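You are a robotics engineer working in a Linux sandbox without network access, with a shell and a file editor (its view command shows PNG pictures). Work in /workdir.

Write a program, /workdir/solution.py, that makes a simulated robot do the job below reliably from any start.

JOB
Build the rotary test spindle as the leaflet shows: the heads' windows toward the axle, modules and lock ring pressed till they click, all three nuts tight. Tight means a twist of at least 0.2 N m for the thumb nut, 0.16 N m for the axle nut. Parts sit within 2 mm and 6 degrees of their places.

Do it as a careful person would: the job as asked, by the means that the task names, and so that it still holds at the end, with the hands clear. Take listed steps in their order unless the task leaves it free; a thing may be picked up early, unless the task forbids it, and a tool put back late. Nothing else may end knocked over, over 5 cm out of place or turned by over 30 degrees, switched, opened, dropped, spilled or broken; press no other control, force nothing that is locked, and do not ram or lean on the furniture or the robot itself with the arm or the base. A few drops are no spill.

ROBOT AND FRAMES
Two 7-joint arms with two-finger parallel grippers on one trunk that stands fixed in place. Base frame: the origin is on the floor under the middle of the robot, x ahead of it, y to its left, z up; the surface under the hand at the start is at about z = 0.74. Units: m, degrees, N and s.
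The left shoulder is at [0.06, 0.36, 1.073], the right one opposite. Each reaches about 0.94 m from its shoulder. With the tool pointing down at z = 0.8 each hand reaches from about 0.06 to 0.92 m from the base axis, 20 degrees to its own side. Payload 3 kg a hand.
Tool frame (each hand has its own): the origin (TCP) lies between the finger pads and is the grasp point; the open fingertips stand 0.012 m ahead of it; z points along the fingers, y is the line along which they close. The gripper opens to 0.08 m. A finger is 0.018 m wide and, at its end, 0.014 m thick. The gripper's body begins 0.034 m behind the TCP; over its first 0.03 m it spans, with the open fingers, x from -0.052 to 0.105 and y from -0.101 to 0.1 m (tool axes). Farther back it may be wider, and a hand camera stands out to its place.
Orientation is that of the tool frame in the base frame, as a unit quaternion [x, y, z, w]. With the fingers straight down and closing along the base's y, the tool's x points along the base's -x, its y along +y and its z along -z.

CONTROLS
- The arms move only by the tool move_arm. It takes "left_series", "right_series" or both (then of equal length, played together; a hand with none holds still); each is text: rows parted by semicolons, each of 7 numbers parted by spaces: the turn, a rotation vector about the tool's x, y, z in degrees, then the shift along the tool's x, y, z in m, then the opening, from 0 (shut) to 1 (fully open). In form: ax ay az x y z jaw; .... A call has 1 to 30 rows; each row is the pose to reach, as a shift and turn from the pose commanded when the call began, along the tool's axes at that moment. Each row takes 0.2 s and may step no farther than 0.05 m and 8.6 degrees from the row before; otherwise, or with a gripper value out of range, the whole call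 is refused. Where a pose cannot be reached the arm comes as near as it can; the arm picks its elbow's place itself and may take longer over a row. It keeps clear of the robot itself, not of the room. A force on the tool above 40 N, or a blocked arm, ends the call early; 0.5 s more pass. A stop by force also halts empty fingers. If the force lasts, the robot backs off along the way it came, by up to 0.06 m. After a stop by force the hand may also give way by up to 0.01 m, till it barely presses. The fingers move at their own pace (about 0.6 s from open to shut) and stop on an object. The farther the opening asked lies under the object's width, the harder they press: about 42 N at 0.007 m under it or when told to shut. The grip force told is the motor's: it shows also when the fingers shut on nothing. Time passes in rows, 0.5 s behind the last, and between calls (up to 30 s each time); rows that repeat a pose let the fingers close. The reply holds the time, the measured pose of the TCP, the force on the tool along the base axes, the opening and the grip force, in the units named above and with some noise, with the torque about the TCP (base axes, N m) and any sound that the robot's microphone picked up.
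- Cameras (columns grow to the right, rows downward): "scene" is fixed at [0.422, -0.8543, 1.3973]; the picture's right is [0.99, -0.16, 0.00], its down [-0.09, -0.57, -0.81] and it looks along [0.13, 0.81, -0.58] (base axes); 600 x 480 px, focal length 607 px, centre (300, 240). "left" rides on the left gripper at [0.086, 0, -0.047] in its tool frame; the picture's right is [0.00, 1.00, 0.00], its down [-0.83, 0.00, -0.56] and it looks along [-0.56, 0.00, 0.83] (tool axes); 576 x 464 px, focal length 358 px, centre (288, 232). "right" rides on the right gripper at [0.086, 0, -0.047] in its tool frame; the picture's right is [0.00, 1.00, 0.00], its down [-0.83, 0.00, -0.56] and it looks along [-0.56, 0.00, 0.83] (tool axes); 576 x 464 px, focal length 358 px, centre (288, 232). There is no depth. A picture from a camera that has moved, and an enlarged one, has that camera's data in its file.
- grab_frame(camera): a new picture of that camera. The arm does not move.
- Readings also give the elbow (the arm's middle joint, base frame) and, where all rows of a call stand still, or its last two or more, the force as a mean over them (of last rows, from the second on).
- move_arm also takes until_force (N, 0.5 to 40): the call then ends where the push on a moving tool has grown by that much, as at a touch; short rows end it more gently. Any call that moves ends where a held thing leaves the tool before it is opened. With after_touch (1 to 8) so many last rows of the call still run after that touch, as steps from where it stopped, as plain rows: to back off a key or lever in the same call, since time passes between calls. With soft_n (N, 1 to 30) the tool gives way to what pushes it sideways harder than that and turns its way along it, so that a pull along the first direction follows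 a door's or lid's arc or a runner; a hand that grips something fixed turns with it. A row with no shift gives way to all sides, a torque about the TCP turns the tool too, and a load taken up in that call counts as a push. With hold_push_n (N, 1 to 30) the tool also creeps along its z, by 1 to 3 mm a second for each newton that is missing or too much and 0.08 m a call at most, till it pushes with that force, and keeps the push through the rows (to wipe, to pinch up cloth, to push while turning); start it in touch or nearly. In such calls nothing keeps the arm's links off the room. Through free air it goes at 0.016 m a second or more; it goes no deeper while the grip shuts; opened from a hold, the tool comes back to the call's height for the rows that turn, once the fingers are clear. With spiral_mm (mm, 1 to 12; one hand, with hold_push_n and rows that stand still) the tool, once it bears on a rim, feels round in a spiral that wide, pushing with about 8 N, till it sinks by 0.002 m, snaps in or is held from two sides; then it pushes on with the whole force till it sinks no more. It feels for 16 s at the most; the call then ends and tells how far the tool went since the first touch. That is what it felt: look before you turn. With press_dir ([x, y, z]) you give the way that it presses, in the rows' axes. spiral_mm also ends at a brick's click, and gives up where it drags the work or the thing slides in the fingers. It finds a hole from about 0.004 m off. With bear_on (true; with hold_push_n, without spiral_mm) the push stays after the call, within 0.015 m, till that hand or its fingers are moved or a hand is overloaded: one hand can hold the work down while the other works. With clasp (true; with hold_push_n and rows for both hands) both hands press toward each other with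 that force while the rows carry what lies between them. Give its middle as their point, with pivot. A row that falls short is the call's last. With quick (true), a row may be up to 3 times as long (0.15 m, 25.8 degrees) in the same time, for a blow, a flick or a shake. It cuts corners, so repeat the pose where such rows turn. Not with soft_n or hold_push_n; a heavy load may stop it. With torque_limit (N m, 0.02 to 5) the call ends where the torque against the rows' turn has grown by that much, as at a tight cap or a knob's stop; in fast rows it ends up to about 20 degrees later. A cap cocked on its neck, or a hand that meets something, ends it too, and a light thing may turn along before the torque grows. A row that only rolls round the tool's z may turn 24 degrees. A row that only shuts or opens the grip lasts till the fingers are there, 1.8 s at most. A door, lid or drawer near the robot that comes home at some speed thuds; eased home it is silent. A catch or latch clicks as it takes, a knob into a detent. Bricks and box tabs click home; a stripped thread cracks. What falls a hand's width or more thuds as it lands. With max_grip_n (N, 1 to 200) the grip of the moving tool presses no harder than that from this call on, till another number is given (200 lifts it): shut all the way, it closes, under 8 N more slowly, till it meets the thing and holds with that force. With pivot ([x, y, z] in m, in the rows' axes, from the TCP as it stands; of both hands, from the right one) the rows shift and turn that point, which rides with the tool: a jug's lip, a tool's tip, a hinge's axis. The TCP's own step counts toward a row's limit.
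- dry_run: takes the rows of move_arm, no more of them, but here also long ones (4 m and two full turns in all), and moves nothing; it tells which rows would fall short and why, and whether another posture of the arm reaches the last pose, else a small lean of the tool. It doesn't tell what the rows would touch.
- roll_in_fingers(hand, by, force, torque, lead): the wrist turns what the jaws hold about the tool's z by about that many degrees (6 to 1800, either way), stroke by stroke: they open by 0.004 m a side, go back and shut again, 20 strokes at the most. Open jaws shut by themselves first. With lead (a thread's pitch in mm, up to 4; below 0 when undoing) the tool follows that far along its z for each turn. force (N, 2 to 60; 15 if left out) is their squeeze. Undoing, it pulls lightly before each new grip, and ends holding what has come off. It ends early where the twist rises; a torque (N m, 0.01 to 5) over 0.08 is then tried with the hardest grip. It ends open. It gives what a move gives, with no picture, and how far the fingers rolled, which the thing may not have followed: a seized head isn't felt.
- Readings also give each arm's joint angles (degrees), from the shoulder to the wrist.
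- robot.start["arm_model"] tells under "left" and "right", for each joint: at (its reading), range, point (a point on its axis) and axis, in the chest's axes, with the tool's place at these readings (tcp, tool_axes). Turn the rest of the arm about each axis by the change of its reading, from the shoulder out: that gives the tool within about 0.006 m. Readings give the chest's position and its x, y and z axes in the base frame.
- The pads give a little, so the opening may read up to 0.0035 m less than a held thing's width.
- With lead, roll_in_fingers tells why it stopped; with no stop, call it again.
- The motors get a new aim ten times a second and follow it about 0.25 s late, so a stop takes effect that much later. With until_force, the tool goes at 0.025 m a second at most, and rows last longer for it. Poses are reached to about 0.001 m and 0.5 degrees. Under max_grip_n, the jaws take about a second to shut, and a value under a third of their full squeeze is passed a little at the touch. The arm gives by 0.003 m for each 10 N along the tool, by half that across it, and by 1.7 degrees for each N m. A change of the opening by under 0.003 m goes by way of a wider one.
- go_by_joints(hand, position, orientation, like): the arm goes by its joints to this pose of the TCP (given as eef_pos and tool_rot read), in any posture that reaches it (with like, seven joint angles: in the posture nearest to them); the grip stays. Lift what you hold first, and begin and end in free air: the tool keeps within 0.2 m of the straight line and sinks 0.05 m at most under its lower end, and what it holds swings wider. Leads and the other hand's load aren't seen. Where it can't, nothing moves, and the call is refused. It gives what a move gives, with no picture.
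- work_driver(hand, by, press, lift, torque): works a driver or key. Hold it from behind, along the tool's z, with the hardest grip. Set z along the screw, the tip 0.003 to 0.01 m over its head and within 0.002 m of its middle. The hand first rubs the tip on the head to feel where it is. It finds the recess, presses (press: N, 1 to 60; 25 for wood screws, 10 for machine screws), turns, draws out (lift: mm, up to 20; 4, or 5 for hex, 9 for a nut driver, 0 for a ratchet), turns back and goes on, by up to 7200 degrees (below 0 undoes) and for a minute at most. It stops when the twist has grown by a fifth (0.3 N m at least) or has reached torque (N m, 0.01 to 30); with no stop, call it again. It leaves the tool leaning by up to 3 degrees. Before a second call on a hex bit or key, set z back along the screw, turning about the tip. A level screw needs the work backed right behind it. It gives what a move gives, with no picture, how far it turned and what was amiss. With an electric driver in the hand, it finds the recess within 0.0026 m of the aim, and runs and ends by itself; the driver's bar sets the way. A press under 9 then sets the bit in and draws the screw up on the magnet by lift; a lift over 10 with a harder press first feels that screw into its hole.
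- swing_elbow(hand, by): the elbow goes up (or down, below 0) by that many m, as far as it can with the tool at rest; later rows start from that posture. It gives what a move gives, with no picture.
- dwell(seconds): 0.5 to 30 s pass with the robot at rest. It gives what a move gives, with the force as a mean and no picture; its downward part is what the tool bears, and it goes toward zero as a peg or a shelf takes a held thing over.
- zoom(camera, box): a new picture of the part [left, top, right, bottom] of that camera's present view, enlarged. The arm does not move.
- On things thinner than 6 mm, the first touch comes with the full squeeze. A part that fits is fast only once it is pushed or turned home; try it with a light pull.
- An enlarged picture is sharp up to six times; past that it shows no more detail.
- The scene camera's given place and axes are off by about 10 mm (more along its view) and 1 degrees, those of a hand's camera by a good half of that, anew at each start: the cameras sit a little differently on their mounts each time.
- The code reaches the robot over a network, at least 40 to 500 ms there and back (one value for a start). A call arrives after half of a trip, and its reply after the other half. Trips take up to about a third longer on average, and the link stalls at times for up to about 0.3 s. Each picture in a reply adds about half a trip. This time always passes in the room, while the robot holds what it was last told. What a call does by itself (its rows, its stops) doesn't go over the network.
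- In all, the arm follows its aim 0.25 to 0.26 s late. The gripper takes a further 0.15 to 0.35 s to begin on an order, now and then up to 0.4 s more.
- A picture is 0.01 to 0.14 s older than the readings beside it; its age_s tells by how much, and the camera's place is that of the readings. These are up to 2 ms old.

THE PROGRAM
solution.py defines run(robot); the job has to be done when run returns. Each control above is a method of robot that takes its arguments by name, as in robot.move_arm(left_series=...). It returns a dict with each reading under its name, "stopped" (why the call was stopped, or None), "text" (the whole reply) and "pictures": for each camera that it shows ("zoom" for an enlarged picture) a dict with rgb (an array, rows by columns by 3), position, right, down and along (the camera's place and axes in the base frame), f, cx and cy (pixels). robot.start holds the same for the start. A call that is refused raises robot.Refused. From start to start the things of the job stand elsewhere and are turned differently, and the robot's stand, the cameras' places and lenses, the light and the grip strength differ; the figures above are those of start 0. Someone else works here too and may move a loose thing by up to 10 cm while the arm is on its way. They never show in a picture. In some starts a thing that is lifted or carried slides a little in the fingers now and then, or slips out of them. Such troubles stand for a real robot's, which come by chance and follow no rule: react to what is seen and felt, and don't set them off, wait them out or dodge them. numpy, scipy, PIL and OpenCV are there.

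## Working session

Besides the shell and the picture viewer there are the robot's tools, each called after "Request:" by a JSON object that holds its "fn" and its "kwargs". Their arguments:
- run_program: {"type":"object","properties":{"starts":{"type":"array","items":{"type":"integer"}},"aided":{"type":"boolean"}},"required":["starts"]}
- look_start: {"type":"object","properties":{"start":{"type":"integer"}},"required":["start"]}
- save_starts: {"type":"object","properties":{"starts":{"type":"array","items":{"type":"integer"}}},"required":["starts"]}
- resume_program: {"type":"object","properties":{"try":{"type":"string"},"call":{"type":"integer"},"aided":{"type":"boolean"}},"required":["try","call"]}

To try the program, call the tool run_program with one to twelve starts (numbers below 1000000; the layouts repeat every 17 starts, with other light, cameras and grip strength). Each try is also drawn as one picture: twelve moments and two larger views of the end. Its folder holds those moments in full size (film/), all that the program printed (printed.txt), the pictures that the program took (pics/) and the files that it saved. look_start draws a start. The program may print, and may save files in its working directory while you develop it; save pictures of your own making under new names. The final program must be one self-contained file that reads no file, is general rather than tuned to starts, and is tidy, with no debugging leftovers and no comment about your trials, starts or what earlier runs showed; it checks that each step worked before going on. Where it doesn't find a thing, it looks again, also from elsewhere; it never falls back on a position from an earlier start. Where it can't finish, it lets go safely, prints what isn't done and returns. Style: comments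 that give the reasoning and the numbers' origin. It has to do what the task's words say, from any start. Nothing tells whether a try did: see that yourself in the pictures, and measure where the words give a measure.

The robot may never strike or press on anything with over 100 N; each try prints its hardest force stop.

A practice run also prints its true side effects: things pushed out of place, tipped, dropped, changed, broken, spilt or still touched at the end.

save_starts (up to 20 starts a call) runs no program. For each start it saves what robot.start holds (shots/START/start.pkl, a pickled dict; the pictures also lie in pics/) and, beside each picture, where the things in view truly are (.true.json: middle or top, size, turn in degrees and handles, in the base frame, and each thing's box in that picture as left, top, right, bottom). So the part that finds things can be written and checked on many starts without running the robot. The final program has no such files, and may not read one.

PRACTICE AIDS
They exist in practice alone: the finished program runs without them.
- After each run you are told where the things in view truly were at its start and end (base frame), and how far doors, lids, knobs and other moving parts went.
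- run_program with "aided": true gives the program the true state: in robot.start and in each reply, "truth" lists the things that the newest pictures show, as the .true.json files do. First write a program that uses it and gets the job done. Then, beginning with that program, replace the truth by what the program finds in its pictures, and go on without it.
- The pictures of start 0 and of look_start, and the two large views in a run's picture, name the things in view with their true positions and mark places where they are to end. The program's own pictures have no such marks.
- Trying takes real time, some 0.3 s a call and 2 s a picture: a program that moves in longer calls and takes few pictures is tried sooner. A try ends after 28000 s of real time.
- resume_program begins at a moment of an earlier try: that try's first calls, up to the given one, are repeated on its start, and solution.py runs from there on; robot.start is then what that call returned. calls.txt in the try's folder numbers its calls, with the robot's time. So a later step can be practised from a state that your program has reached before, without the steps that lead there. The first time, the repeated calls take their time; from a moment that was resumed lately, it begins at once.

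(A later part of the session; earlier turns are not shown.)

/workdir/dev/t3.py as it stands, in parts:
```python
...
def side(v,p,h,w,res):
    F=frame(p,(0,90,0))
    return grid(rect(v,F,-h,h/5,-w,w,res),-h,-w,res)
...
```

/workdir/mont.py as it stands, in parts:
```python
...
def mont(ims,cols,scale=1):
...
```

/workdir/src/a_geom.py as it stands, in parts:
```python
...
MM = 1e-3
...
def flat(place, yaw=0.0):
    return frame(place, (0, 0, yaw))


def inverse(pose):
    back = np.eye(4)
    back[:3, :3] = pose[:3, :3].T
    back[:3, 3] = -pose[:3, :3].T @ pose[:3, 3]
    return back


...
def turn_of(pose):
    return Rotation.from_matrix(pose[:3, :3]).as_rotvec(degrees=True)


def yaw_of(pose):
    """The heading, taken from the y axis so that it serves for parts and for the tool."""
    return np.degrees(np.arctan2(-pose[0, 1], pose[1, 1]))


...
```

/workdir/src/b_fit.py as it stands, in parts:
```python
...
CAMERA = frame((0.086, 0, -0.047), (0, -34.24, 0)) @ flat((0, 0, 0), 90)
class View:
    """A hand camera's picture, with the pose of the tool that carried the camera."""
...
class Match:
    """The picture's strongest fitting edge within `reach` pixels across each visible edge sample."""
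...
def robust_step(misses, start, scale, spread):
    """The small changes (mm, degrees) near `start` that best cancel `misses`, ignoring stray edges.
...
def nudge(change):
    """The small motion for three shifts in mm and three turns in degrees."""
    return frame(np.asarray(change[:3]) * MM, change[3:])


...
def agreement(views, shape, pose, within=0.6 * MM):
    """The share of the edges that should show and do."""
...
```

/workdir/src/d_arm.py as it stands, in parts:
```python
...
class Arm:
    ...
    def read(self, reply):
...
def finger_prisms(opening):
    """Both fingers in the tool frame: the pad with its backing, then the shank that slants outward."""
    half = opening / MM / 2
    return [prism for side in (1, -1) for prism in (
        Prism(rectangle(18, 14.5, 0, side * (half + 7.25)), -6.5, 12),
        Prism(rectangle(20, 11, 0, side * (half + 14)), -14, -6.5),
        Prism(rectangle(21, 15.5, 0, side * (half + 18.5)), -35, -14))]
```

```bash
cd /workdir && cat src/c_parts.py src/d_arm.py src/e_see.py
```

```text
# ------------------------------------------------------------------------- the kit
# All sizes are in mm, measured on the parts in enlarged pictures. A part's frame has its origin in
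# the middle of its foot. The plate's lies at the axle's foot, with x toward the sockets.

BLUE_INSIDE = (0.7, 0, -0.7)
BRASS_INSIDE = (-0.5, -0.3, 0.8)
RED_INSIDE = (-0.8, 0.4, 0.4)
GREEN_INSIDE = (0.5, -0.8, 0.3)
PINK_INSIDE = (-1.0, 1.0, 0)


def body(outline, low, high, change, hole=None, bevel=0.0):
    return silhouette(outline, low, high, change, hole, bevel), Prism(outline, low, high, hole)


def shape_of(bodies, markings=(), unseen=()):
    """`unseen` are prisms whose outline is too faint to be used, such as those that mirror the bench."""
    return Shape([edges for edges, _ in bodies] + list(markings), [prism for _, prism in bodies] + list(unseen))


PLATE_THICK, TRAY_FLOOR = 16 * MM, 4 * MM
STUD, DOWEL, POCKET = 80, 65, 43        # from the axle, to either side
SOCKET, LEVEL_RING = (50, 66), (-48, -66)
STUD_TOP, AXLE_TOP = 21.5, 60

PLATE = shape_of(
    [body(circle(28.8, *LEVEL_RING, 40), 0, 2, DARK_INSIDE, circle(22.8, *LEVEL_RING, 40))]
    + [body(rectangle(18.7, 38.7, SOCKET[0], side * SOCKET[1]), 0, 6.9, DARK_INSIDE) for side in (1, -1)],
    [marking(rectangle(139.2, 199.2), -0.2, LIGHT_INSIDE)] * 2,
    [Prism(circle(16), 0, 21.5), Prism(circle(10), 21.5, 49), Prism(circle(6), 49, AXLE_TOP)]
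    + [Prism(circle(6, 0, side * STUD), 0, STUD_TOP) for side in (1, -1)]
    + [Prism(circle(4, 0, side * DOWEL), 0, 8.5) for side in (1, -1)])
PLATE_SLAB = Prism(rectangle(140, 200), -16, 0)

TRAY = Shape([marking(rectangle(210, 270), 6, PINK_INSIDE)],
             [Prism(rectangle(4, 270, side * 103, 0), 0, 8) for side in (1, -1)]
             + [Prism(rectangle(210, 4, 0, side * 133), 0, 8) for side in (1, -1)])
TRAY_OUTLINE = shape_of([body(rectangle(210, 270), 0, 8, PINK_INSIDE, bevel=1)])
TRAY_SLAB = Prism(rectangle(210, 270), 0, 4)

# The leaflet leans back on a wedge; its frame lies in the middle of its foot, x toward its back.
LEAFLET = Shape([moved(marking(rectangle(330, 424, 165), 0, LIGHT_INSIDE), frame((0, 0, 4 * MM), (0, -62, 0)))], [])
LEAFLET_STAND = Prism(np.array([[-3, 0], [195, 0], [195, 310], [160, 310]]), -213, 213)
STAND_ON_LEAFLET = frame(turn=(90, 0, 0))


class Kind:
    """A kind of part: how it looks and where it is held.

    colour: the kind of patch by which it is first noticed; period: after how many degrees it looks
    the same, 0 if round; width: across the grip; tips: the fingertips' height over its foot.
    """

    def __init__(self, name, count, colour, period, width, tips, shape):
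        self.name, self.count, self.colour, self.period, self.shape = name, count, colour, period, shape
        self.width, self.tips = width * MM, tips * MM
        self.height = max(prism.high for prism in shape.prisms)
        self.corners = np.concatenate([with_z(prism.outline, z) for prism in shape.prisms
                                       for z in (prism.low, prism.high)])
        self.radius = length(self.corners[:, :2]).max()


# The bracket's and the head's x point away from the axle: pocket and window are at negative x.
BRACKET = Kind("head bracket", 2, "blue", 360, 24, 2, shape_of(
    [body(rectangle(63.2, 24.1), 0, 11.5, BLUE_INSIDE, bevel=0.3),
     body(rectangle(28.4, 20, -17.4), 11.5, 14.4, BLUE_INSIDE)],
    [marking(circle(6.7, 19.5, 0, 20), 11.5, DARK_INSIDE), marking(circle(4.6, 4.5, 0, 14), 11.5, DARK_INSIDE)]))
HEAD = Kind("read head", 2, "dark", 360, 12.4, 4, shape_of(
    [body(rectangle(20.5, 12.4), 0, 10, DARK_INSIDE, bevel=0.4)],
    [marking(rectangle(8.9, 8.3, -3.95), 10.1, LIGHT_INSIDE), marking(rectangle(5.9, 5.6, -3.95), 10.1, DARK_INSIDE),
     marking(rectangle(7.6, 6.3, 5.55, -2.5), 10.1, LIGHT_INSIDE)]))
MODULE = Kind("interface module", 2, "dark", 180, 12, 15, shape_of(
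    [body(rectangle(32, 12), 0, 32, DARK_INSIDE, bevel=0.5)],
    [marking(circle(3.9, corners=24), 32.2, GREEN_INSIDE)]
    + [moved(marking(rectangle(24, 11.2, 0, 20.8), 6.1, LIGHT_INSIDE), flat((0, 0, 0), yaw) @ frame(turn=(90, 0, 0)))
       for yaw in (0, 180)]))
THUMB_NUT = Kind("thumb nut", 2, "yellow", 0, 25, 5, shape_of(
    [body(circle(25.4), 3.6, 13.6, BRASS_INSIDE, bevel=0.6)],
    [marking(circle(6.4, corners=16), 13.3, DARK_INSIDE)], [Prism(circle(14), 0, 3.6)]))
LEVEL = Kind("bubble level", 1, "yellow", 0, 22, 3.5, shape_of(
    [body(circle(22.1), 0, 12, DARK_INSIDE, bevel=0.6)],
    [marking(circle(17.6), 12, LIGHT_INSIDE), marking(circle(17.6, corners=30), 12, BRASS_INSIDE)]))
BEARING = Kind("ball bearing", 2, "light", 0, 26, 1.2, shape_of(
    [], [marking(circle(22.1), 8, DARK_INSIDE), marking(circle(14.8), 8, LIGHT_INSIDE),
         marking(circle(25.9, corners=30), 7.6, LIGHT_INSIDE)], [Prism(circle(26), 0, 8)]))
SPACER = Kind("bearing spacer", 1, "yellow", 0, 16, 2.5, shape_of(
    [body(circle(16), 0, 12, BRASS_INSIDE, bevel=0.5)], [marking(circle(11, corners=16), 11.7, DARK_INSIDE)]))
HUB = Kind("spindle hub", 1, "light", 0, 34.5, 17, shape_of(
    [body(circle(48), 0, 3.2, LIGHT_INSIDE, bevel=0.4), body(circle(34.6), 3.2, 34, ANY, bevel=0.4)],
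    [marking(circle(20.9), 34, DARK_INSIDE), marking(circle(34.2), 33.9, LIGHT_INSIDE)]))
DISC = Kind("code disc", 1, "dark", 0, 50, 3, shape_of(
    [body(circle(50.2), 1.3, 11.4, DARK_INSIDE, circle(36.5), 0.5)],
    [marking(circle(108), 1.2, ANY)], [Prism(circle(108), 0, 1.5, circle(36.5))]))
LOCK_RING = Kind("lock ring", 1, "red", 0, 48, 2, shape_of(
    [body(circle(48.2), 0, 11.1, RED_INSIDE, circle(35), 0.8)]))
AXLE_NUT = Kind("axle nut", 1, "dark", 0, 30, 8, shape_of(
    [body(circle(30.1), 6.5, 18.5, DARK_INSIDE, bevel=0.6)],
    [marking(circle(6.6, corners=20), 18.1, DARK_INSIDE)], [Prism(circle(16), 0, 6.5)]))
KINDS = (DISC, HUB, LOCK_RING, BRACKET, LEVEL, BEARING, THUMB_NUT, SPACER, MODULE, AXLE_NUT, HEAD)


# ------------------------------------------------------------------------- one arm

OPEN = 0.08
TIPS = 0.012        # the fingertips stand this far ahead of the TCP
TOOL_DOWN = frame(turn=(0, 180, 0))


class Trouble(Exception):
    """A step did not work out; it may be tried again."""


def tool_angles(pose):
    """A tool pose as a heading and, after it, a lean (a level rotation vector), both in degrees."""
    axis = np.cross(-UP, pose[:3, 2])
    lean = unit(axis) * np.degrees(np.arctan2(length(axis), -pose[2, 2]))
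    return yaw_of(frame(turn=-lean) @ pose), lean


class Arm:
    STEP, TURN = 0.045, 8.0     # a row may go 0.05 m and 8.6 degrees

    def __init__(self, robot, side):
        self.robot, self.side = robot, side
        self.sign = 1 if side == "left" else -1
        self.shoulder = np.add(robot.start["chest position"], robot.start["arm_model"][side]["point"][0])
        self.mount = CAMERA
        self.offsets = []       # from the TCP's reading to where the camera's data put it
        self.opening = OPEN
        self.read(robot.start)

    def read(self, reply):
        self.reply = reply
        self.reading = np.array(reply[self.side + "_eef_pos"])
        self.pose = frame(self.reading + (np.median(self.offsets, axis=0) if self.offsets else 0))
        self.pose[:3, :3] = Rotation.from_quat(reply[self.side + "_tool_rot"]).as_matrix()
        self.force = np.array(reply[self.side + "_force"])
        self.torque = np.array(reply[self.side + "_ft_torque"])
        self.width = reply[self.side + "_gripper_width"]
        return reply

    def look(self):
        view = View(self.robot.grab_frame(camera=self.side)["pictures"][self.side], self.mount)
        self.offsets.append(view.tool[:3, 3] - self.reading)
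        view.hiding = [(finger, view.tool) for finger in finger_prisms(self.width)]
        return view

    def bearing(self, place):
        return np.degrees(np.arctan2(place[1] - self.shoulder[1], place[0] - self.shoulder[0]))

    def wrist_turn(self, pose):
        """How far the last joint is from the middle of its range, which is 164 degrees either way."""
        wrist = apply(pose, (0, 0, -0.207))
        return wrap(tool_angles(pose)[0] - self.bearing(wrist) + 45 * self.sign)

    def stretch(self, pose):
        """From shoulder to wrist, which lies 0.207 m behind the TCP and 0.088 m beside the tool's axis."""
        to_axis = apply(pose, (0, 0, -0.207)) - self.shoulder
        along = to_axis @ pose[:3, 2]
        return np.hypot(along, length(to_axis - along * pose[:3, 2]) - 0.088)

    def reaches(self, pose):
        """Whether the pose leaves some room: fully stretched, the arm measures 0.719 m."""
        return 0.2 < self.stretch(pose) < 0.705 and abs(self.wrist_turn(pose)) < 155

    def between(self, start, goal, step=STEP):
        """Poses, a row apart, on the straight way; the heading goes round the way that the wrist allows."""
        (yaw, lean), (goal_yaw, goal_lean) = tool_angles(start), tool_angles(goal)
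        by_wrist = self.wrist_turn(goal) - self.wrist_turn(start)
        turn = wrap(goal_yaw - yaw)
        if abs(turn) > 12:
            turn = by_wrist + wrap(turn - by_wrist)
        shift = goal[:3, 3] - start[:3, 3]
        count = int(np.ceil(max(length(shift) / step, (abs(turn) + length(goal_lean - lean)) / self.TURN, 1)))
        return [frame(start[:3, 3] + share * shift, lean + share * (goal_lean - lean))
                @ pointing_down((0, 0, 0), yaw + share * turn) for share in np.arange(1, count + 1) / count]

    def send(self, poses, **options):
        """One call that takes the tool through these poses, counted from where it is now."""
        steps = [inverse(self.pose) @ pose for pose in poses]
        rows = [np.r_[turn_of(step), step[:3, 3], self.opening / OPEN] for step in steps]
        series = "; ".join(" ".join(f"{number:.5f}" for number in row) for row in rows)
        return self.read(self.robot.move_arm(**{self.side + "_series": series}, **options))

    def move(self, *goals, step=STEP, **options):
        """Goes through free air by way of the goals."""
        poses = [self.pose]
        for goal in goals:
            poses += self.between(poses[-1], goal, step)
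        for first in range(1, len(poses), 30):
            if self.send(poses[first:first + 30], **options)["stopped"]:
                raise Trouble(f"the {self.side} arm was stopped: {self.reply['stopped']}")
        if length(self.pose[:3, 3] - goals[-1][:3, 3]) > 0.012:
            raise Trouble(f"the {self.side} arm fell short of its goal")


def finger_prisms(opening):
    """Both fingers in the tool frame: the pad with its backing, then the shank that slants outward."""
    half = opening / MM / 2
    return [prism for side in (1, -1) for prism in (
        Prism(rectangle(18, 14.5, 0, side * (half + 7.25)), -6.5, 12),
        Prism(rectangle(20, 11, 0, side * (half + 14)), -14, -6.5),
        Prism(rectangle(21, 15.5, 0, side * (half + 18.5)), -35, -14))]


# ------------------------------------------------------------------------- finding things

def colour_patches(view):
    """Masks of the colours by which parts are first noticed; the bounds leave room for a colour cast."""
    red, green, blue = np.moveaxis(view.smooth + 4, -1, 0)
    grey = view.smooth.mean(axis=2)
    small = cv2.resize(grey, None, fx=0.25, fy=0.25, interpolation=cv2.INTER_AREA).astype(np.uint8)
    around = cv2.resize(cv2.medianBlur(small, 31), tuple(view.size)).astype(float)
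    return {"blue": blue > 1.45 * red + 8,
            "red": red > 1.9 * green + 10,
            "yellow": (green > 1.25 * blue + 6) & (red > 1.25 * blue + 6),
            "dark": grey < 0.7 * around,
            "light": (green > 1.2 * around) | (grey < 0.5 * around)}


def patch_places(view, mask, z, kind):
    """Where on the plane at z the mask has patches that could belong to a part of this kind."""
    closed = cv2.morphologyEx(mask.astype(np.uint8), cv2.MORPH_CLOSE, np.ones((5, 5), np.uint8))
    closed = cv2.morphologyEx(closed, cv2.MORPH_OPEN, np.ones((4, 4), np.uint8))
    _, _, stats, middles = cv2.connectedComponentsWithStats(closed)
    places = view.on_plane(middles[1:], z)
    areas = stats[1:, cv2.CC_STAT_AREA] * (apply(inverse(view.camera), places)[:, 2] / view.f) ** 2
    shares = areas / (np.pi * min(kind.shape.radius, 0.025) ** 2)
    places = places[(shares > 0.06) & (shares < 6)]
    for prism, pose in view.hiding:
        places = places[~prism.hides(apply(inverse(pose), places), apply(inverse(pose), view.camera[:3, 3]), 0)]
    return places


def search_all_over(view, shape, z, yaws, cell=4 * MM):
    """The best score and pose of a large flat thing anywhere in the nearer part of a picture."""
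    middle = view.on_plane(view.size * (0.5, 0.4), z)
    return sweep(view, shape, [flat(middle, yaw) for yaw in yaws], 0.34, cell)


def calibrate(views, plate):
    """The camera's mount on the tool and the plate's pose, from views of the plate from several sides."""
    change = np.zeros(12)
    spread = [8] * 3 + [1] * 3 + [20] * 3 + [0.2, 0.2, 5]
    for reach in (24, 16, 10, 6, 4, 2, 2):
        matches = [Match(view, PLATE, plate @ nudge(change[6:]), reach) for view in views]

        def misses(trial):
            return np.concatenate([match.misses(plate @ nudge(trial[6:]), match.view.tool @ CAMERA @ nudge(trial[:6]))
                                   for match in matches])

        change = robust_step(misses, change, reach / 3, spread)
        for view in views:
            view.camera = view.tool @ CAMERA @ nudge(change[:6])
    plate = plate @ nudge(change[6:])
    return CAMERA @ nudge(change[:6]), flat(plate[:3, 3], yaw_of(plate))
```

```bash
cd /workdir && cat dev/wrap.py dev/ba.py dev/collect.py dev/t10.py; cat mont.py
```

```text
# ---- development harness
import time as _time, pickle as _pickle, traceback as _tb
_STD=('stopped','text','clock','truth','pictures','chest position','chest axes','taken')
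class _Log:
    def __init__(s,robot):
        s._r=robot;s.start=robot.start;s.Refused=robot.Refused;s.n=0;s.f=open('log.txt','w');s.truth=robot.start.get('truth')
        globals()['_LOG']=s
    def note(s,*a):
        print('   #',*a,file=s.f);s.f.flush()
    def __getattr__(s,name):
        fn=getattr(s._r,name)
        def call(**kw):
            s.n+=1
            k2={k:(('%d:'%(v.count(';')+1))+' '.join('%.4g'%(float(x)*(1e3 if 2<i<6 else 1)) for i,x in enumerate(v.split(';')[-1].split())) if k.endswith('series') else (np.round(v,3).tolist() if isinstance(v,(list,float)) else v)) for k,v in kw.items()}
            try: r=fn(**kw)
            except Exception as e:
                print(s.n,name,k2,'REFUSED',e,file=s.f);s.f.flush();raise
            if 'truth' in r: s.truth=r['truth']
            side='left' if ('left_series' in kw or kw.get('hand')=='left') else 'right' if ('right_series' in kw or kw.get('hand')=='right') else s.__dict__.get('side','left')
            s.side=side
            ex=[l for l in r['text'].split('\n') if not l.startswith(('left_','right_','chest','clock','taken')) and 'joints allow' not in l and 'of its own' not in l]
            o=''
            if side+'_eef_pos' in r:
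                from scipy.spatial.transform import Rotation as _R
                M=_R.from_quat(r[side+'_tool_rot']).as_matrix()
                o='t=%s p=%s yaw=%.1f z=%s F=%s T=%s w=%.1f g=%s q=%s'%(r.get('clock'),np.round(np.array(r[side+'_eef_pos'])*1e3,1).tolist(),np.degrees(np.arctan2(-M[0,1],M[1,1])),np.degrees(M[:2,2]).round(1).tolist(),r[side+'_force'],r[side+'_ft_torque'],r[side+'_gripper_width']*1e3,r[side+'_grasp_force'],[round(q) for q in r[side+'_joint angles']])
            print(s.n,name,' '.join('%s=%s'%(k.replace('_series',''),v) for k,v in k2.items()),'->',o.replace(', ',','),('STOP '+str(r['stopped'])) if r['stopped'] else '',' | '.join(ex),file=s.f);s.f.flush()
            return r
        return call
_run=run
def run(robot):
    t=_time.time()
    try: _run(_Log(robot))
    finally: _LOG.note('real time',round(_time.time()-t),'cpu',round(_time.process_time()))
import pickle,sys,glob,json,time
for f in sorted(glob.glob('/workdir/src/[a-e]_*.py')): exec(open(f).read())
from scipy.optimize import least_squares
sys.path.insert(0,'/workdir')
from mont import mont
np.set_printoptions(precision=3,suppress=True,linewidth=170)
def rect(v,F,x0,x1,y0,y1,res):
    X,Y=np.meshgrid(np.arange(x0,x1,res),np.arange(y0,y1,res),indexing='ij')
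    q=v.project(apply(F,np.stack([X,Y,0*X],-1)*MM)).astype(np.float32)
    return np.clip(cv2.remap(v.rgb,q[...,0],q[...,1],cv2.INTER_CUBIC),0,255).astype(np.uint8)[...,::-1].copy()
def draw(v,items,k=2,reach=None):
    im=cv2.resize(v.rgb.astype(np.uint8)[...,::-1],None,fx=k,fy=k,interpolation=cv2.INTER_CUBIC)
    for shape,pose in items:
        e=shape.visible(v,pose)
        for q in v.project(apply(pose,e[:,POINT])): cv2.circle(im,tuple(int(x) for x in np.round(((q+.5)*k-.5)*16)),16,(255,0,255),-1,cv2.LINE_AA,4)
        if reach:
            for q in Match(v,shape,pose,reach).found: cv2.circle(im,tuple(int(x) for x in np.round(((q+.5)*k-.5)*16)),10,(0,255,0),-1,cv2.LINE_AA,4)
    return im
def grid(im,x0,y0,res,step=5):
    im=im.copy();h,w=im.shape[:2]
    for x in np.arange(np.ceil(x0/step)*step,x0+h*res,step):
        r=int(round((x-x0)/res));cv2.putText(im,'%g'%x,(2,r+4),0,0.4,(0,255,255))
        for y in np.arange(np.ceil(y0/step)*step,y0+w*res,step):
            c=int(round((y-y0)/res));cv2.drawMarker(im,(c,r),(0,255,255),0,4)
    for y in np.arange(np.ceil(y0/step)*step,y0+w*res,step): cv2.putText(im,'%g'%y,(int((y-y0)/res)-8,10),0,0.4,(0,255,255))
    return im
def mnt(d,t):
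    m=CAMERA@frame(turn=t);m[:3,3]+=np.array(d)*MM;return m
M1={'right':mnt([0.891,4.294,3.789],[-0.419,0.133,0.083]),'left':mnt([5.086,1.953,-2.412],[-0.168,-0.557,-0.533])}

import pickle
def run(robot):
    arms=[Arm(robot,s) for s in('left','right')];D=[]
    def shot(a,tag):
        p=robot.grab_frame(camera=a.side)['pictures'][a.side];D.append(dict(p,side=a.side,tag=tag,w=a.width,p=a.reading))
        return View(p,CAMERA)
    park=lambda a:pointing_down((0.40,0.46*a.sign,1.03),0,-12)
    for a in arms: a.move(park(a))
    V=[]
    for a in arms:
        for x,y in((0.40,0.46),(0.66,0.44),(0.66,0.14),(0.40,0.15)):
            a.move(pointing_down((x,y*a.sign,1.03),0,-12));V.append(shot(a,'survey'))
        if a.sign<0:
            a.move(pointing_down((0.56,-0.04,1.05),0,-5));V.append(shot(a,'survey'))
        else: a.move(park(a))
    def solid(o,l,h,c,hole=None,b=0): return silhouette(o,l,h,c,hole,b),Prism(o,l,h,hole)
    sol=[solid(circle(28.8,-48,-66,30),0,2,DARK_INSIDE,circle(22.8,-48,-66,30))]+[solid(rectangle(18.8,38.8,50,y),0,7,DARK_INSIDE) for y in(66,-66)]
    S=Shape([s[0] for s in sol]+[marking(rectangle(139.4,199.4),0,LIGHT_INSIDE)]*2,[s[1] for s in sol])
    v=V[-1];sc,P=sweep(v,S,[flat(v.on_plane([288,170],0.756),y) for y in range(0,360,4)],0.36,4*MM)
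    for a in arms[::-1]:
        C=P[:3,3];b=a.bearing(C)
        for yaw,t in((-90,0),(-30,20),(30,-20),(90,0)):
            a.move(flat(C,b)@frame(turn=(t,0,0))@pointing_down((-0.03,0,0.15),yaw));shot(a,'cal')
        a.move(park(a))
    pickle.dump((D,P),open('D.pkl','wb'))
exec(open('/workdir/dev/ba.py').read())
out={}
for f in sorted(glob.glob('runs/008*/D.pkl')):
    D,P0=pickle.load(open(f,'rb'));s=int(f.split('start')[1].split('/')[0]);M={}
    for side in('left','right'):
        V=[View(d,CAMERA) for d in D if d['side']==side and d['tag']=='cal']
        for v in V: v.hiding=[(p,v.tool) for p in finger_prisms(0.08)]
        m,P=calibrate(V,P0);M[side]=m
        b=np.median([View(d,CAMERA).tool[:3,3]-d['p'] for d in D if d['side']==side],0)
        print(s,side,(m[:3,3]-CAMERA[:3,3])*1e3,turn_of(inverse(CAMERA)@m),P[:3,3]*1e3,round(yaw_of(P),2),'bias',b*1e3,np.round([agreement([v],PLATE,P) for v in V],2))
    out[s]=(M,P)
pickle.dump(out,open('dev/cal8.pkl','wb'))
import sys,cv2,numpy as np
def mont(ims,cols,scale=1):
    ims=[cv2.imread(i) if isinstance(i,str) else i for i in ims]
    ims=[cv2.resize(i,None,fx=scale,fy=scale,interpolation=cv2.INTER_AREA if scale<1 else cv2.INTER_CUBIC) for i in ims]
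    h=max(i.shape[0] for i in ims);w=max(i.shape[1] for i in ims)
    rows=(len(ims)+cols-1)//cols
    o=np.zeros((rows*h,cols*w,3),np.uint8)
    for k,i in enumerate(ims):
        o[k//cols*h:k//cols*h+i.shape[0],k%cols*w:k%cols*w+i.shape[1]]=i
    return o
if __name__=='__main__':
    cv2.imwrite(sys.argv[1],mont(sys.argv[4:],int(sys.argv[2]),float(sys.argv[3])))
```

View /workdir/start0/pics/000_scene.png

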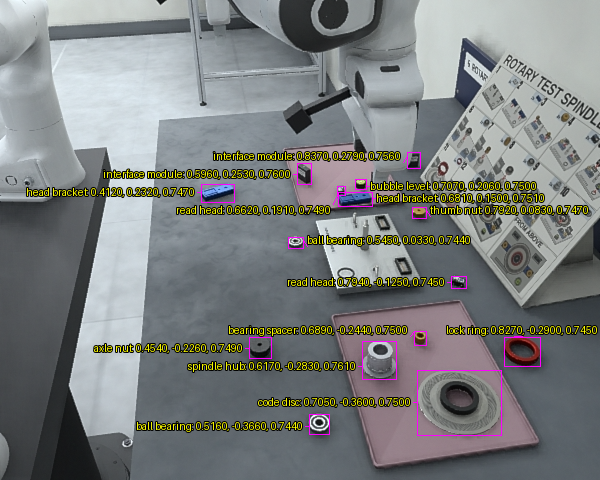

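```bash
cd /workdir && ls v | tail -50; ls runs/008_start0 runs/008_start0/pics shots/0 shots/0/pics; cat shots/0/pics/*scene*.true.json | head -60; cat runs/008_start0/log.txt | cut -c1-260 | head -50
```

```text
a.jpg
a.png
b.jpg
c.jpg
runs/008_start0:
D.pkl
calls.txt
film
film.png
log.txt
pics
printed.txt
solution.py

runs/008_start0/pics:
000_left.json
000_left.png
000_right.json
000_right.png
000_scene.json
000_scene.png
005_left.json
005_left.png
007_left.json
007_left.png
009_left.json
009_left.png
012_left.json
012_left.png
015_right.json
015_right.png
018_right.json
018_right.png
020_right.json
020_right.png
023_right.json
023_right.png
025_right.json
025_right.png
027_right.json
027_right.png
030_right.json
030_right.png
032_right.json
032_right.png
035_right.json
035_right.png
039_left.json
039_left.png
041_left.json
041_left.png
044_left.json
044_left.png
046_left.json
046_left.png

shots/0:
pics
start.pkl

shots/0/pics:
000_left.json
000_left.png
000_left.true.json
000_right.json
000_right.png
000_right.true.json
000_scene.json
000_scene.png
000_scene.true.json
{"time_s": 0.0, "things": [{"name": "head bracket", "centre": [0.412, 0.232, 0.747], "size": [0.063, 0.024, 0.014], "yaw": 21.0, "tilt": 0, "foot_top_z": [0.74, 0.754], "box": [201, 184, 234, 202]}, {"name": "read head", "centre": [0.662, 0.191, 0.749], "size": [0.021, 0.013, 0.01], "yaw": -97.0, "tilt": 0, "foot_top_z": [0.744, 0.754], "box": [337, 186, 345, 195]}, {"name": "ball bearing", "centre": [0.516, -0.366, 0.744], "size": [0.026, 0.026, 0.008], "yaw": -91.0, "tilt": 0, "foot_top_z": [0.74, 0.748], "box": [309, 414, 329, 434]}, {"name": "head bracket", "centre": [0.681, 0.15, 0.751], "size": [0.063, 0.024, 0.014], "yaw": 7.0, "tilt": 0, "foot_top_z": [0.744, 0.758], "box": [338, 192, 372, 206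]}, {"name": "read head", "centre": [0.794, -0.125, 0.745], "size": [0.021, 0.013, 0.01], "yaw": 145.0, "tilt": 0, "foot_top_z": [0.74, 0.75], "box": [451, 276, 466, 288]}, {"name": "ball bearing", "centre": [0.545, 0.033, 0.744], "size": [0.026, 0.026, 0.008], "yaw": -45.0, "tilt": 0, "foot_top_z": [0.74, 0.748], "box": [288, 237, 303, 248]}, {"name": "bubble level", "centre": [0.707, 0.206, 0.75], "size": [0.022, 0.022, 0.012], "yaw": -179.0, "tilt": 0, "foot_top_z": [0.744, 0.756], "box": [355, 179, 366, 189]}, {"name": "bearing spacer", "centre": [0.689, -0.244, 0.75], "size": [0.016, 0.016, 0.012], "yaw": 21.0, "tilt": 0, "foot_top_z": [0.744, 0.756], "box": [414, 331, 426, 345]}, {"name": "spindle hub", "centre": [0.617, -0.283, 0.761], "size": [0.048, 0.048, 0.034], "yaw": -90.0, "tilt": 0, "foot_top_z": [0.744, 0.778], "box": [362, 341, 396, 379]}, {"name": "code disc", "centre": [0.705, -0.36, 0.75], "size": [0.108, 0.108, 0.012], "yaw": -90.0, "tilt": 0, "foot_top_z": [0.744, 0.756], "box": [417, 370, 501, 435]}, {"name": "thumb nut", "centre": [0.792, 0.083, 0.747], "size": [0.025, 0.025, 0.014], "yaw": 0.0, "tilt": 0, "foot_top_z": [0.74, 0.754], "box": [412, 207, 426, 218]}, {"name": "interface module", "centre": [0.596, 0.253, 0.76], "size": [0.032, 0.012, 0.032], "yaw": -63.0, "tilt": 0, "foot_top_z": [0.744, 0.776], "box": [297, 163, 311, 184]}, {"name": "thumb nut", "centre": [0.837, 0.354, 0.747], "size": [0.025, 0.025, 0.014], "yaw": 75.0, "tilt": 0, "foot_top_z": [0.74, 0.754]}, {"name": "interface module", "centre": [0.837, 0.279, 0.756], "size": [0.032, 0.012, 0.032], "yaw": -4.0, "tilt": 0, "foot_top_z": [0.74, 0.772], "box": [407, 152, 420, 168]}, {"name": "lock ring", "centre": [0.827, -0.29, 0.745], "size": [0.048, 0.048, 0.011], "yaw": 12.0, "tilt":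 0, "foot_top_z": [0.74, 0.751], "box": [504, 337, 540, 366]}, {"name": "axle nut", "centre": [0.454, -0.226, 0.749], "size": [0.03, 0.03, 0.018], "yaw": -35.0, "tilt": 0, "foot_top_z": [0.74, 0.758], "box": [249, 337, 271, 358]}]}1 move_arm left=5:0 12 0 46.2 200.8 36.4 1 -> t=1.6 p=[400.0,459.7,1029.2] yaw=-0.1 z=[-11.7,-0.1] F=[-0.2,0.1,0.7] T=[0.02,0.02,0.0] w=80.0 g=0.1 q=[-6,-25,-9,148,-7,68,-10]  
2 move_arm right=8:0 12 0 214.4 -277.1 -9.9 1 -> t=4.7 p=[401.6,-459.8,1029.5] yaw=0.2 z=[-12.0,0.1] F=[-0.2,0.4,-0.7] T=[0.01,0.04,-0.02] w=79.9 g=0.1 q=[-3,-24,-11,148,-8,68,-9]  
3 move_arm left=1:-0.1019 0.1799 -0.1259 0.16 0.3 -0.78 1 -> t=5.5 p=[400.2,459.4,1030.3] yaw=-0.0 z=[-12.2,0.3] F=[0.2,-0.4,0.0] T=[-0.01,-0.05,0.0] w=80.0 g=0.0 q=[-6,-24,-8,148,-7,68,-10]  
4 grab_frame camera=left ->   
5 move_arm left=6:0.342 -0.288 0.03594 -253.9 -19.23 -55.11 1 -> t=7.4 p=[659.6,440.8,1032.0] yaw=-0.0 z=[-12.0,0.0] F=[-0.4,-0.2,0.5] T=[0.04,-0.05,-0.01] w=80.0 g=0.0 q=[-2,19,-6,97,0,76,-8]  
6 grab_frame camera=left ->   
7 move_arm left=7:0 -0.04799 0 -0.81 -300.8 1.87 1 -> t=9.6 p=[661.1,141.5,1029.6] yaw=0.3 z=[-11.8,-0.3] F=[0.4,0.7,-0.3] T=[-0.08,0.04,0.02] w=80.0 g=0.1 q=[15,25,5,88,2,78,19]  
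8 grab_frame camera=left ->   
9 move_arm left=6:-0.2518 0.06592 0.2039 255.5 9.65 53.56 1 -> t=12.3 p=[400.0,149.2,1029.8] yaw=-0.2 z=[-11.8,0.1] F=[0.1,0.0,0.4] T=[-0.06,0.02,0.0] w=80.0 g=0.0 q=[19,-17,10,141,9,66,24]  
10 grab_frame camera=left ->   
11 move_arm left=7:0.1379 0.06592 -0.2159 1.21 310.8 0.55 1 -> t=14.5 p=[399.3,460.6,1030.0] yaw=0.3 z=[-11.8,-0.3] F=[-0.4,-0.5,0.9] T=[-0.01,-0.01,0.02] w=80.0 g=0.1 q=[0,-25,-14,148,-9,68,-8]  
12 move_arm right=1:0.09005 -0.06002 0.24 1.67 -0.19 -0.15 1 -> t=15.4 p=[399.5,-459.1,1030.6] yaw=-0.4 z=[-12.0,0.1] F=[0.2,-0.7,0.0] T=[0.0,-0.03,0.02] w=79.9 g=0.0 q=[-3,-25,-11,148,-8,69,-9]  
13 grab_frame camera=right ->   
14 move_arm right=6:0.1498 -0.04799 -0.3297 -254.8 20.71 -53.74 1 -> t=18.1 p=[658.2,-439.7,1030.2] yaw=0.1 z=[-11.7,0.1] F=[-0.1,0.1,-0.4] T=[-0.02,0.01,0.01] w=79.9 g=0.2 q=[0,19,-9,98,1,76,-9]  
15 grab_frame camera=right ->   
16 move_arm right=7:0.1019 0.1799 0.1259 -2.46 299.7 0.36 1 -> t=21.1 p=[660.8,-141.6,1027.9] yaw=-0.1 z=[-11.8,-0.3] F=[-0.3,0.5,-0.2] T=[0.02,-0.05,0.01] w=79.9 g=0.0 q=[17,25,2,88,3,78,18]  
17 grab_frame camera=right ->   
18 move_arm right=6:-0.3298 0.06592 -0.1498 255.6 -8.77 51.92 1 -> t=23.8 p=[400.2,-149.0,1030.5] yaw=-0.1 z=[-12.1,-0.2] F=[0.3,-0.6,0.1] T=[0.01,-0.01,0.0] w=79.9 g=0.2 q=[22,-17,7,141,8,67,25]  
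19 grab_frame camera=right ->   
20 move_arm right=5:-0.2242 -7.174 -0.1246 -151.8 109.2 -53.17 1 -> t=25.6 p=[560.0,-39.5,1050.5] yaw=-0.0 z=[-5.3,0.0] F=[-0.8,-0.4,-0.1] T=[0.01,0.0,-0.01] w=79.9 g=0.2 q=[23,12,10,106,1,67,32]  
21 grab_frame camera=right ->   
22 move_arm right=9:-2.796 -4.769 60.72 -84.74 -0.34 137.3 1 -> t=28.4 p=[631.9,-38.6,907.4] yaw=-60.8 z=[0.4,0.2] F=[0.2,0.4,0.7] T=[-0.01,-0.03,0.01] w=79.9 g=0.0 q=[29,29,0,103,0,48,90]  
23 grab_frame camera=right ->   
24 move_arm right=11:-10.1 18.37 -59.36 -52.32 -0.74 10.46 1 -> t=32.2 p=[656.4,-84.8,896.1] yaw=-2.3 z=[-9.8,17.0] F=[-0.1,-0.4,-0.6] T=[-0.03,-0.01,0.02] w=79.9 g=0.0 q=[6,34,16,99,14,52,12]  
25 grab_frame camera=right ->   
26 move_arm right=13:41.84 -0.2732 -57.34 47.76 84.03 34.31 1 -> t=35.8 p=[606.8,3.9,897.2] yaw=61.0 z=[9.8,-17.1] F=[0.4,-0.3,0.9] T=[0.01,0.01,-0.01] w=79.9 g=0.1 q=[29,33,10,99,-31,56,-2]  
27 grab_frame camera=right ->   
28 move_arm right=10:-10.67 -18.2 -59.17 24.94 -43.7 9.1 1 -> t=38.7 p=[631.5,-39.7,905.3] yaw=119.1 z=[-0.0,0.2] F=[-1.1,-0.9,0.4] T=[-0.03,0.0,0.02] w=79.9 g=0.0 q=[5,33,28,102,-19,50,-78]  
29 grab_frame camera=right ->   
30 move_arm right=17:-12.32 7.467 118.6 254.5 406.5 -125.7 1 -> t=42.8 p=[400.8,-460.8,1029.7] yaw=0.1 z=[-11.8,0.2] F=[-0.4,1.1,0.4] T=[-0.03,0.04,-0.01] w=79.9 g=0.2 q=[-26,-25,10,148,1,68,-18]  
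31 move_arm left=17:-12.92 -6.728 122.5 -252.4 -470.1 75.11 1 -> t=47.6 p=[632.1,-9.1,904.9] yaw=-122.8 z=[-0.2,0.1] F=[-0.3,0.2,0.0] T=[0.02,-0.03,0.0] w=80.0 g=0.1 q=[29,34,5,95,-3,51,-88]  
32 grab_frame camera=left ->   
33 move_arm left=10:-10.7 17.99 -59.39 -50.83 0.45 7.94 1 -> t=50.5 p=[604.6,-51.4,897.2] yaw=-64.5 z=[10.7,16.2] F=[0.5,-0.1,-0.4] T=[0.01,0.0,-0.01] w=80.0 g=0.2 q=[52,37,-13,93,-15,54,-13]  
34 grab_frame camera=left ->   
35 move_arm left=13:41.65 0.1753 -57.74 47.89 83.31 34.89 1 -> t=53.9 p=[660.5,33.7,896.6] yaw=-1.1 z=[-10.7,-16.3] F=[-0.5,-0.5,0.7] T=[0.0,-0.01,0.0] w=80.0 g=0.0 q=[30,37,-7,91,29,58,5]  
36 grab_frame camera=left ->   
37 move_arm left=10:-10.3 -18.11 -59.25 25.83 -44.03 8.49 1 -> t=56.8 p=[632.7,-8.5,907.1] yaw=57.5 z=[0.2,0.1] F=[0.5,-0.7,0.5] T=[-0.01,-0.01,0.01] w=80.0 g=0.0 q=[54,36,-24,95,18,52,80]  
38 grab_frame camera=left ->   
39 move_arm left=12:-6.02 11.21 57.27 -270.4 447.8 -122.8 1 -> t=59.9 p=[401.0,460.5,1028.2] yaw=-0.2 z=[-11.7,-0.3] F=[0.7,-0.7,-0.9] T=[0.01,0.04,0.0] w=80.0 g=0.1 q=[32,-34,-44,147,-25,73,6]  
   # real time 75 cpu 1
```

```bash
cd /workdir && cat > dev/t11.py <<'E'
exec(open('/workdir/dev/ba.py').read())
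def calibrate(views, plate, mount=CAMERA, reaches=(24, 16, 10, 6, 4, 2, 2)):
    change = np.r_[(inverse(CAMERA)@mount)[:3,3]/MM,turn_of(inverse(CAMERA)@mount),np.zeros(6)]
    spread = np.array([8] * 3 + [1] * 3 + [20] * 3 + [0.2, 0.2, 5])
    for reach in reaches:
        for view in views:
            view.camera = view.tool @ CAMERA @ nudge(change[:6])
        matches = [Match(view, PLATE, plate @ nudge(change[6:]), reach) for view in views]
        def misses(trial):
            return np.concatenate([match.misses(plate @ nudge(trial[6:]), match.view.tool @ CAMERA @ nudge(trial[:6]))
                                   for match in matches])
        change = robust_step(misses, change, reach / 3, spread)
    for view in views:
            view.camera = view.tool @ CAMERA @ nudge(change[:6])
    plate = plate @ nudge(change[6:])
    return CAMERA @ nudge(change[:6]), plate
out={}
for f in sorted(glob.glob('runs/008*/D.pkl')):
    D,P0=pickle.load(open(f,'rb'));s=int(f.split('start')[1].split('/')[0]);M={}
    for side in('left','right'):
        V=[View(d,CAMERA) for d in D if d['side']==side and d['tag']=='cal']
        S=[View(d,CAMERA) for d in D if d['side']==side and d['tag']!='cal']
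        for v in V+S: v.hiding=[(p,v.tool) for p in finger_prisms(0.08)]
        m,P=calibrate(V,P0);P=flat(P[:3,3],yaw_of(P))
        m,P=calibrate(V+S,P,m,(10,6,4,3,2,2));M[side]=m
        b=np.median([View(d,CAMERA).tool[:3,3]-d['p'] for d in D if d['side']==side],0)
        print(s,side[0],(m[:3,3]-CAMERA[:3,3])*1e3,turn_of(inverse(CAMERA)@m),(P[:3,3]-b)*1e3,turn_of(P),np.round([agreement([v],PLATE,P) for v in V+S],2))
    out[s]=(M,flat(P[:3,3],yaw_of(P)))
pickle.dump(out,open('dev/cal8.pkl','wb'))
E
python3 dev/t11.py
```

```text
0 l [4.705 1.174 5.951] [-0.169 -0.168  0.294] [659.825 -19.906 754.898] [ 0.152 -0.165 -0.017] [0.99 1.   1.   0.99 0.   0.   1.   0.98]
0 r [-7.623  4.334  3.821] [0.136 0.133 0.001] [659.768 -19.878 755.513] [-0.032  0.057  0.027] [0.83 1.   0.99 0.93 1.   0.   1.   1.   1.  ]
1 l [ 4.733  2.019 -1.106] [-0.224 -0.602 -0.635] [609.927  30.578 755.324] [ 0.095 -0.062  0.054] [1.   1.   1.   1.   0.55 0.   0.95 0.96]
1 r [0.671 4.669 5.235] [-0.467  0.045 -0.266] [609.799  30.593 755.39 ] [-0.01  -0.057  0.036] [0.92 1.   1.   1.   0.   0.   1.   1.   1.  ]
11 l [-3.044 -2.549  0.688] [-0.737  0.144  0.617] [ 609.73  -119.904  755.559] [ 0.012 -0.209 -0.069] [0.94 1.   1.   0.97 0.   0.   1.   0.98]
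11 r [ 0.855 -1.157  3.657] [ 0.413 -0.199  0.304] [ 610.042 -119.983  754.708] [-0.105  0.048 -0.026] [0.97 0.78 0.81 1.   1.   1.   1.   1.   1.  ]
12 l [-2.65   1.771 -5.584] [-0.364 -0.266 -0.104] [ 660.051 -119.624  755.121] [ 0.042 -0.009  0.024] [1.   1.   1.   1.   0.   0.   1.   0.98]
12 r [ 5.031 -1.113  2.108] [ 0.27  -0.585 -0.101] [ 659.74  -119.499  755.675] [ 0.005 -0.     0.012] [1.   1.   1.   0.99 1.   1.   1.   0.96 1.  ]
13 l [-4.091  7.994  1.906] [ 0.643  0.24  -0.26 ] [ 659.92  -119.609  755.713] [-0.045 -0.022  0.02 ] [1.   1.   0.98 1.   0.   0.   1.   1.  ]
13 r [ 1.276  1.996 -5.675] [0.13  0.327 0.373] [ 659.913 -120.07   755.773] [-0.032  0.008  0.005] [0.98 1.   1.   1.   1.   1.   1.   1.   1.  ]
14 l [ 0.572 -0.345 -3.488] [-0.298  0.076  0.198] [609.942 -70.051 755.744] [-0.085 -0.024 -0.051] [0.98 0.99 1.   1.   0.   0.   1.   0.96]
14 r [ 3.638 -0.513 -2.156] [ 0.067  0.36  -0.244] [610.1   -70.046 755.405] [-0.135 -0.068 -0.001] [1.   1.   1.   0.99 1.   0.32 1.   1.   1.  ]
2 l [8.598 3.117 0.119] [ 0.3   -0.154  0.233] [659.637 -20.066 755.653] [-0.042  0.035  0.026] [0.98 1.   1.   0.99 0.   0.   1.   1.  ]
2 r [-0.303 -2.556  6.947] [ 0.016 -0.297 -0.366] [659.503 -20.245 755.628] [-0.099  0.045 -0.048] [0.93 0.98 0.99 0.99 0.32 0.   1.   0.96 1.  ]
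3 l [ 2.742  7.245 -1.572] [-0.344  0.244  0.198] [660.101  30.812 754.535] [ 0.173 -0.116  0.069] [0.94 1.   1.   1.   0.28 0.   0.65 0.9 ]
3 r [  1.528   0.45  -10.193] [ 0.111 -0.077  0.491] [660.083  30.627 756.005] [-0.119  0.01   0.118] [0.99 0.99 1.   1.   0.   0.   0.59 1.   1.  ]
4 l [-0.289  1.085  4.63 ] [-0.317  0.645 -0.754] [ 660.101 -119.28   755.672] [ 0.022 -0.052 -0.051] [1.   1.   1.   0.99 0.   0.   1.   0.98]
4 r [-5.135 -4.713  7.537] [-0.41   0.297  0.274] [ 660.104 -119.669  755.655] [-0.042  0.004  0.012] [1.   1.   1.   1.   1.   1.   1.   0.98 1.  ]
5 l [ 0.729 -1.563  4.92 ] [-0.788  0.195 -0.163] [609.543  30.37  755.539] [ 0.024 -0.018 -0.018] [1.   1.   1.   1.   0.2  0.   0.98 0.98]
5 r [ 1.155 -1.926 -0.526] [-0.223 -0.371  0.114] [609.515  30.243 755.625] [-0.044  0.013  0.039] [0.98 1.   1.   0.98 0.   0.   1.   1.   1.  ]
6 l [-5.339  0.307  0.352] [-0.043  0.22  -0.324] [ 610.278 -169.994  754.724] [-0.056 -0.139  0.072] [1.   0.89 0.93 0.97 0.   0.   1.   1.  ]
6 r [-7.726  3.311  4.328] [ 0.34   0.227 -0.219] [ 609.913 -169.812  754.554] [-0.046 -0.053 -0.005] [1.   1.   1.   1.   0.99 1.   0.55 1.   0.96]
7 l [-2.14  -2.084 -5.849] [ 0.165 -0.222  0.437] [609.993 -19.902 754.522] [-0.094 -0.087  0.031] [0.98 1.   0.96 0.96 0.   0.   0.99 0.98]
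7 r [ 5.304  5.082 -2.345] [ 0.093 -0.126  0.129] [609.832 -19.812 754.117] [-0.034 -0.009 -0.035] [0.99 0.99 1.   0.97 0.36 0.   1.   0.89 1.  ]
```

```bash
cd /workdir && python3 - <<'E'
exec(open('/workdir/dev/ba.py').read())
D,P0=pickle.load(open('runs/008_start5/D.pkl','rb'))
cv2.imwrite('v/a.jpg',mont([d['rgb'][...,::-1] for d in D if d['tag']=='survey'],3,1))
E
cat runs/008_start5/printed.txt | head -30; cat runs/008_start5/calls.txt | head -5
```

```text
1 1.2 s move_arm
2 3.8 s move_arm
3 4.6 s move_arm
4 4.7 s grab_frame
5 6.5 s move_arm
```

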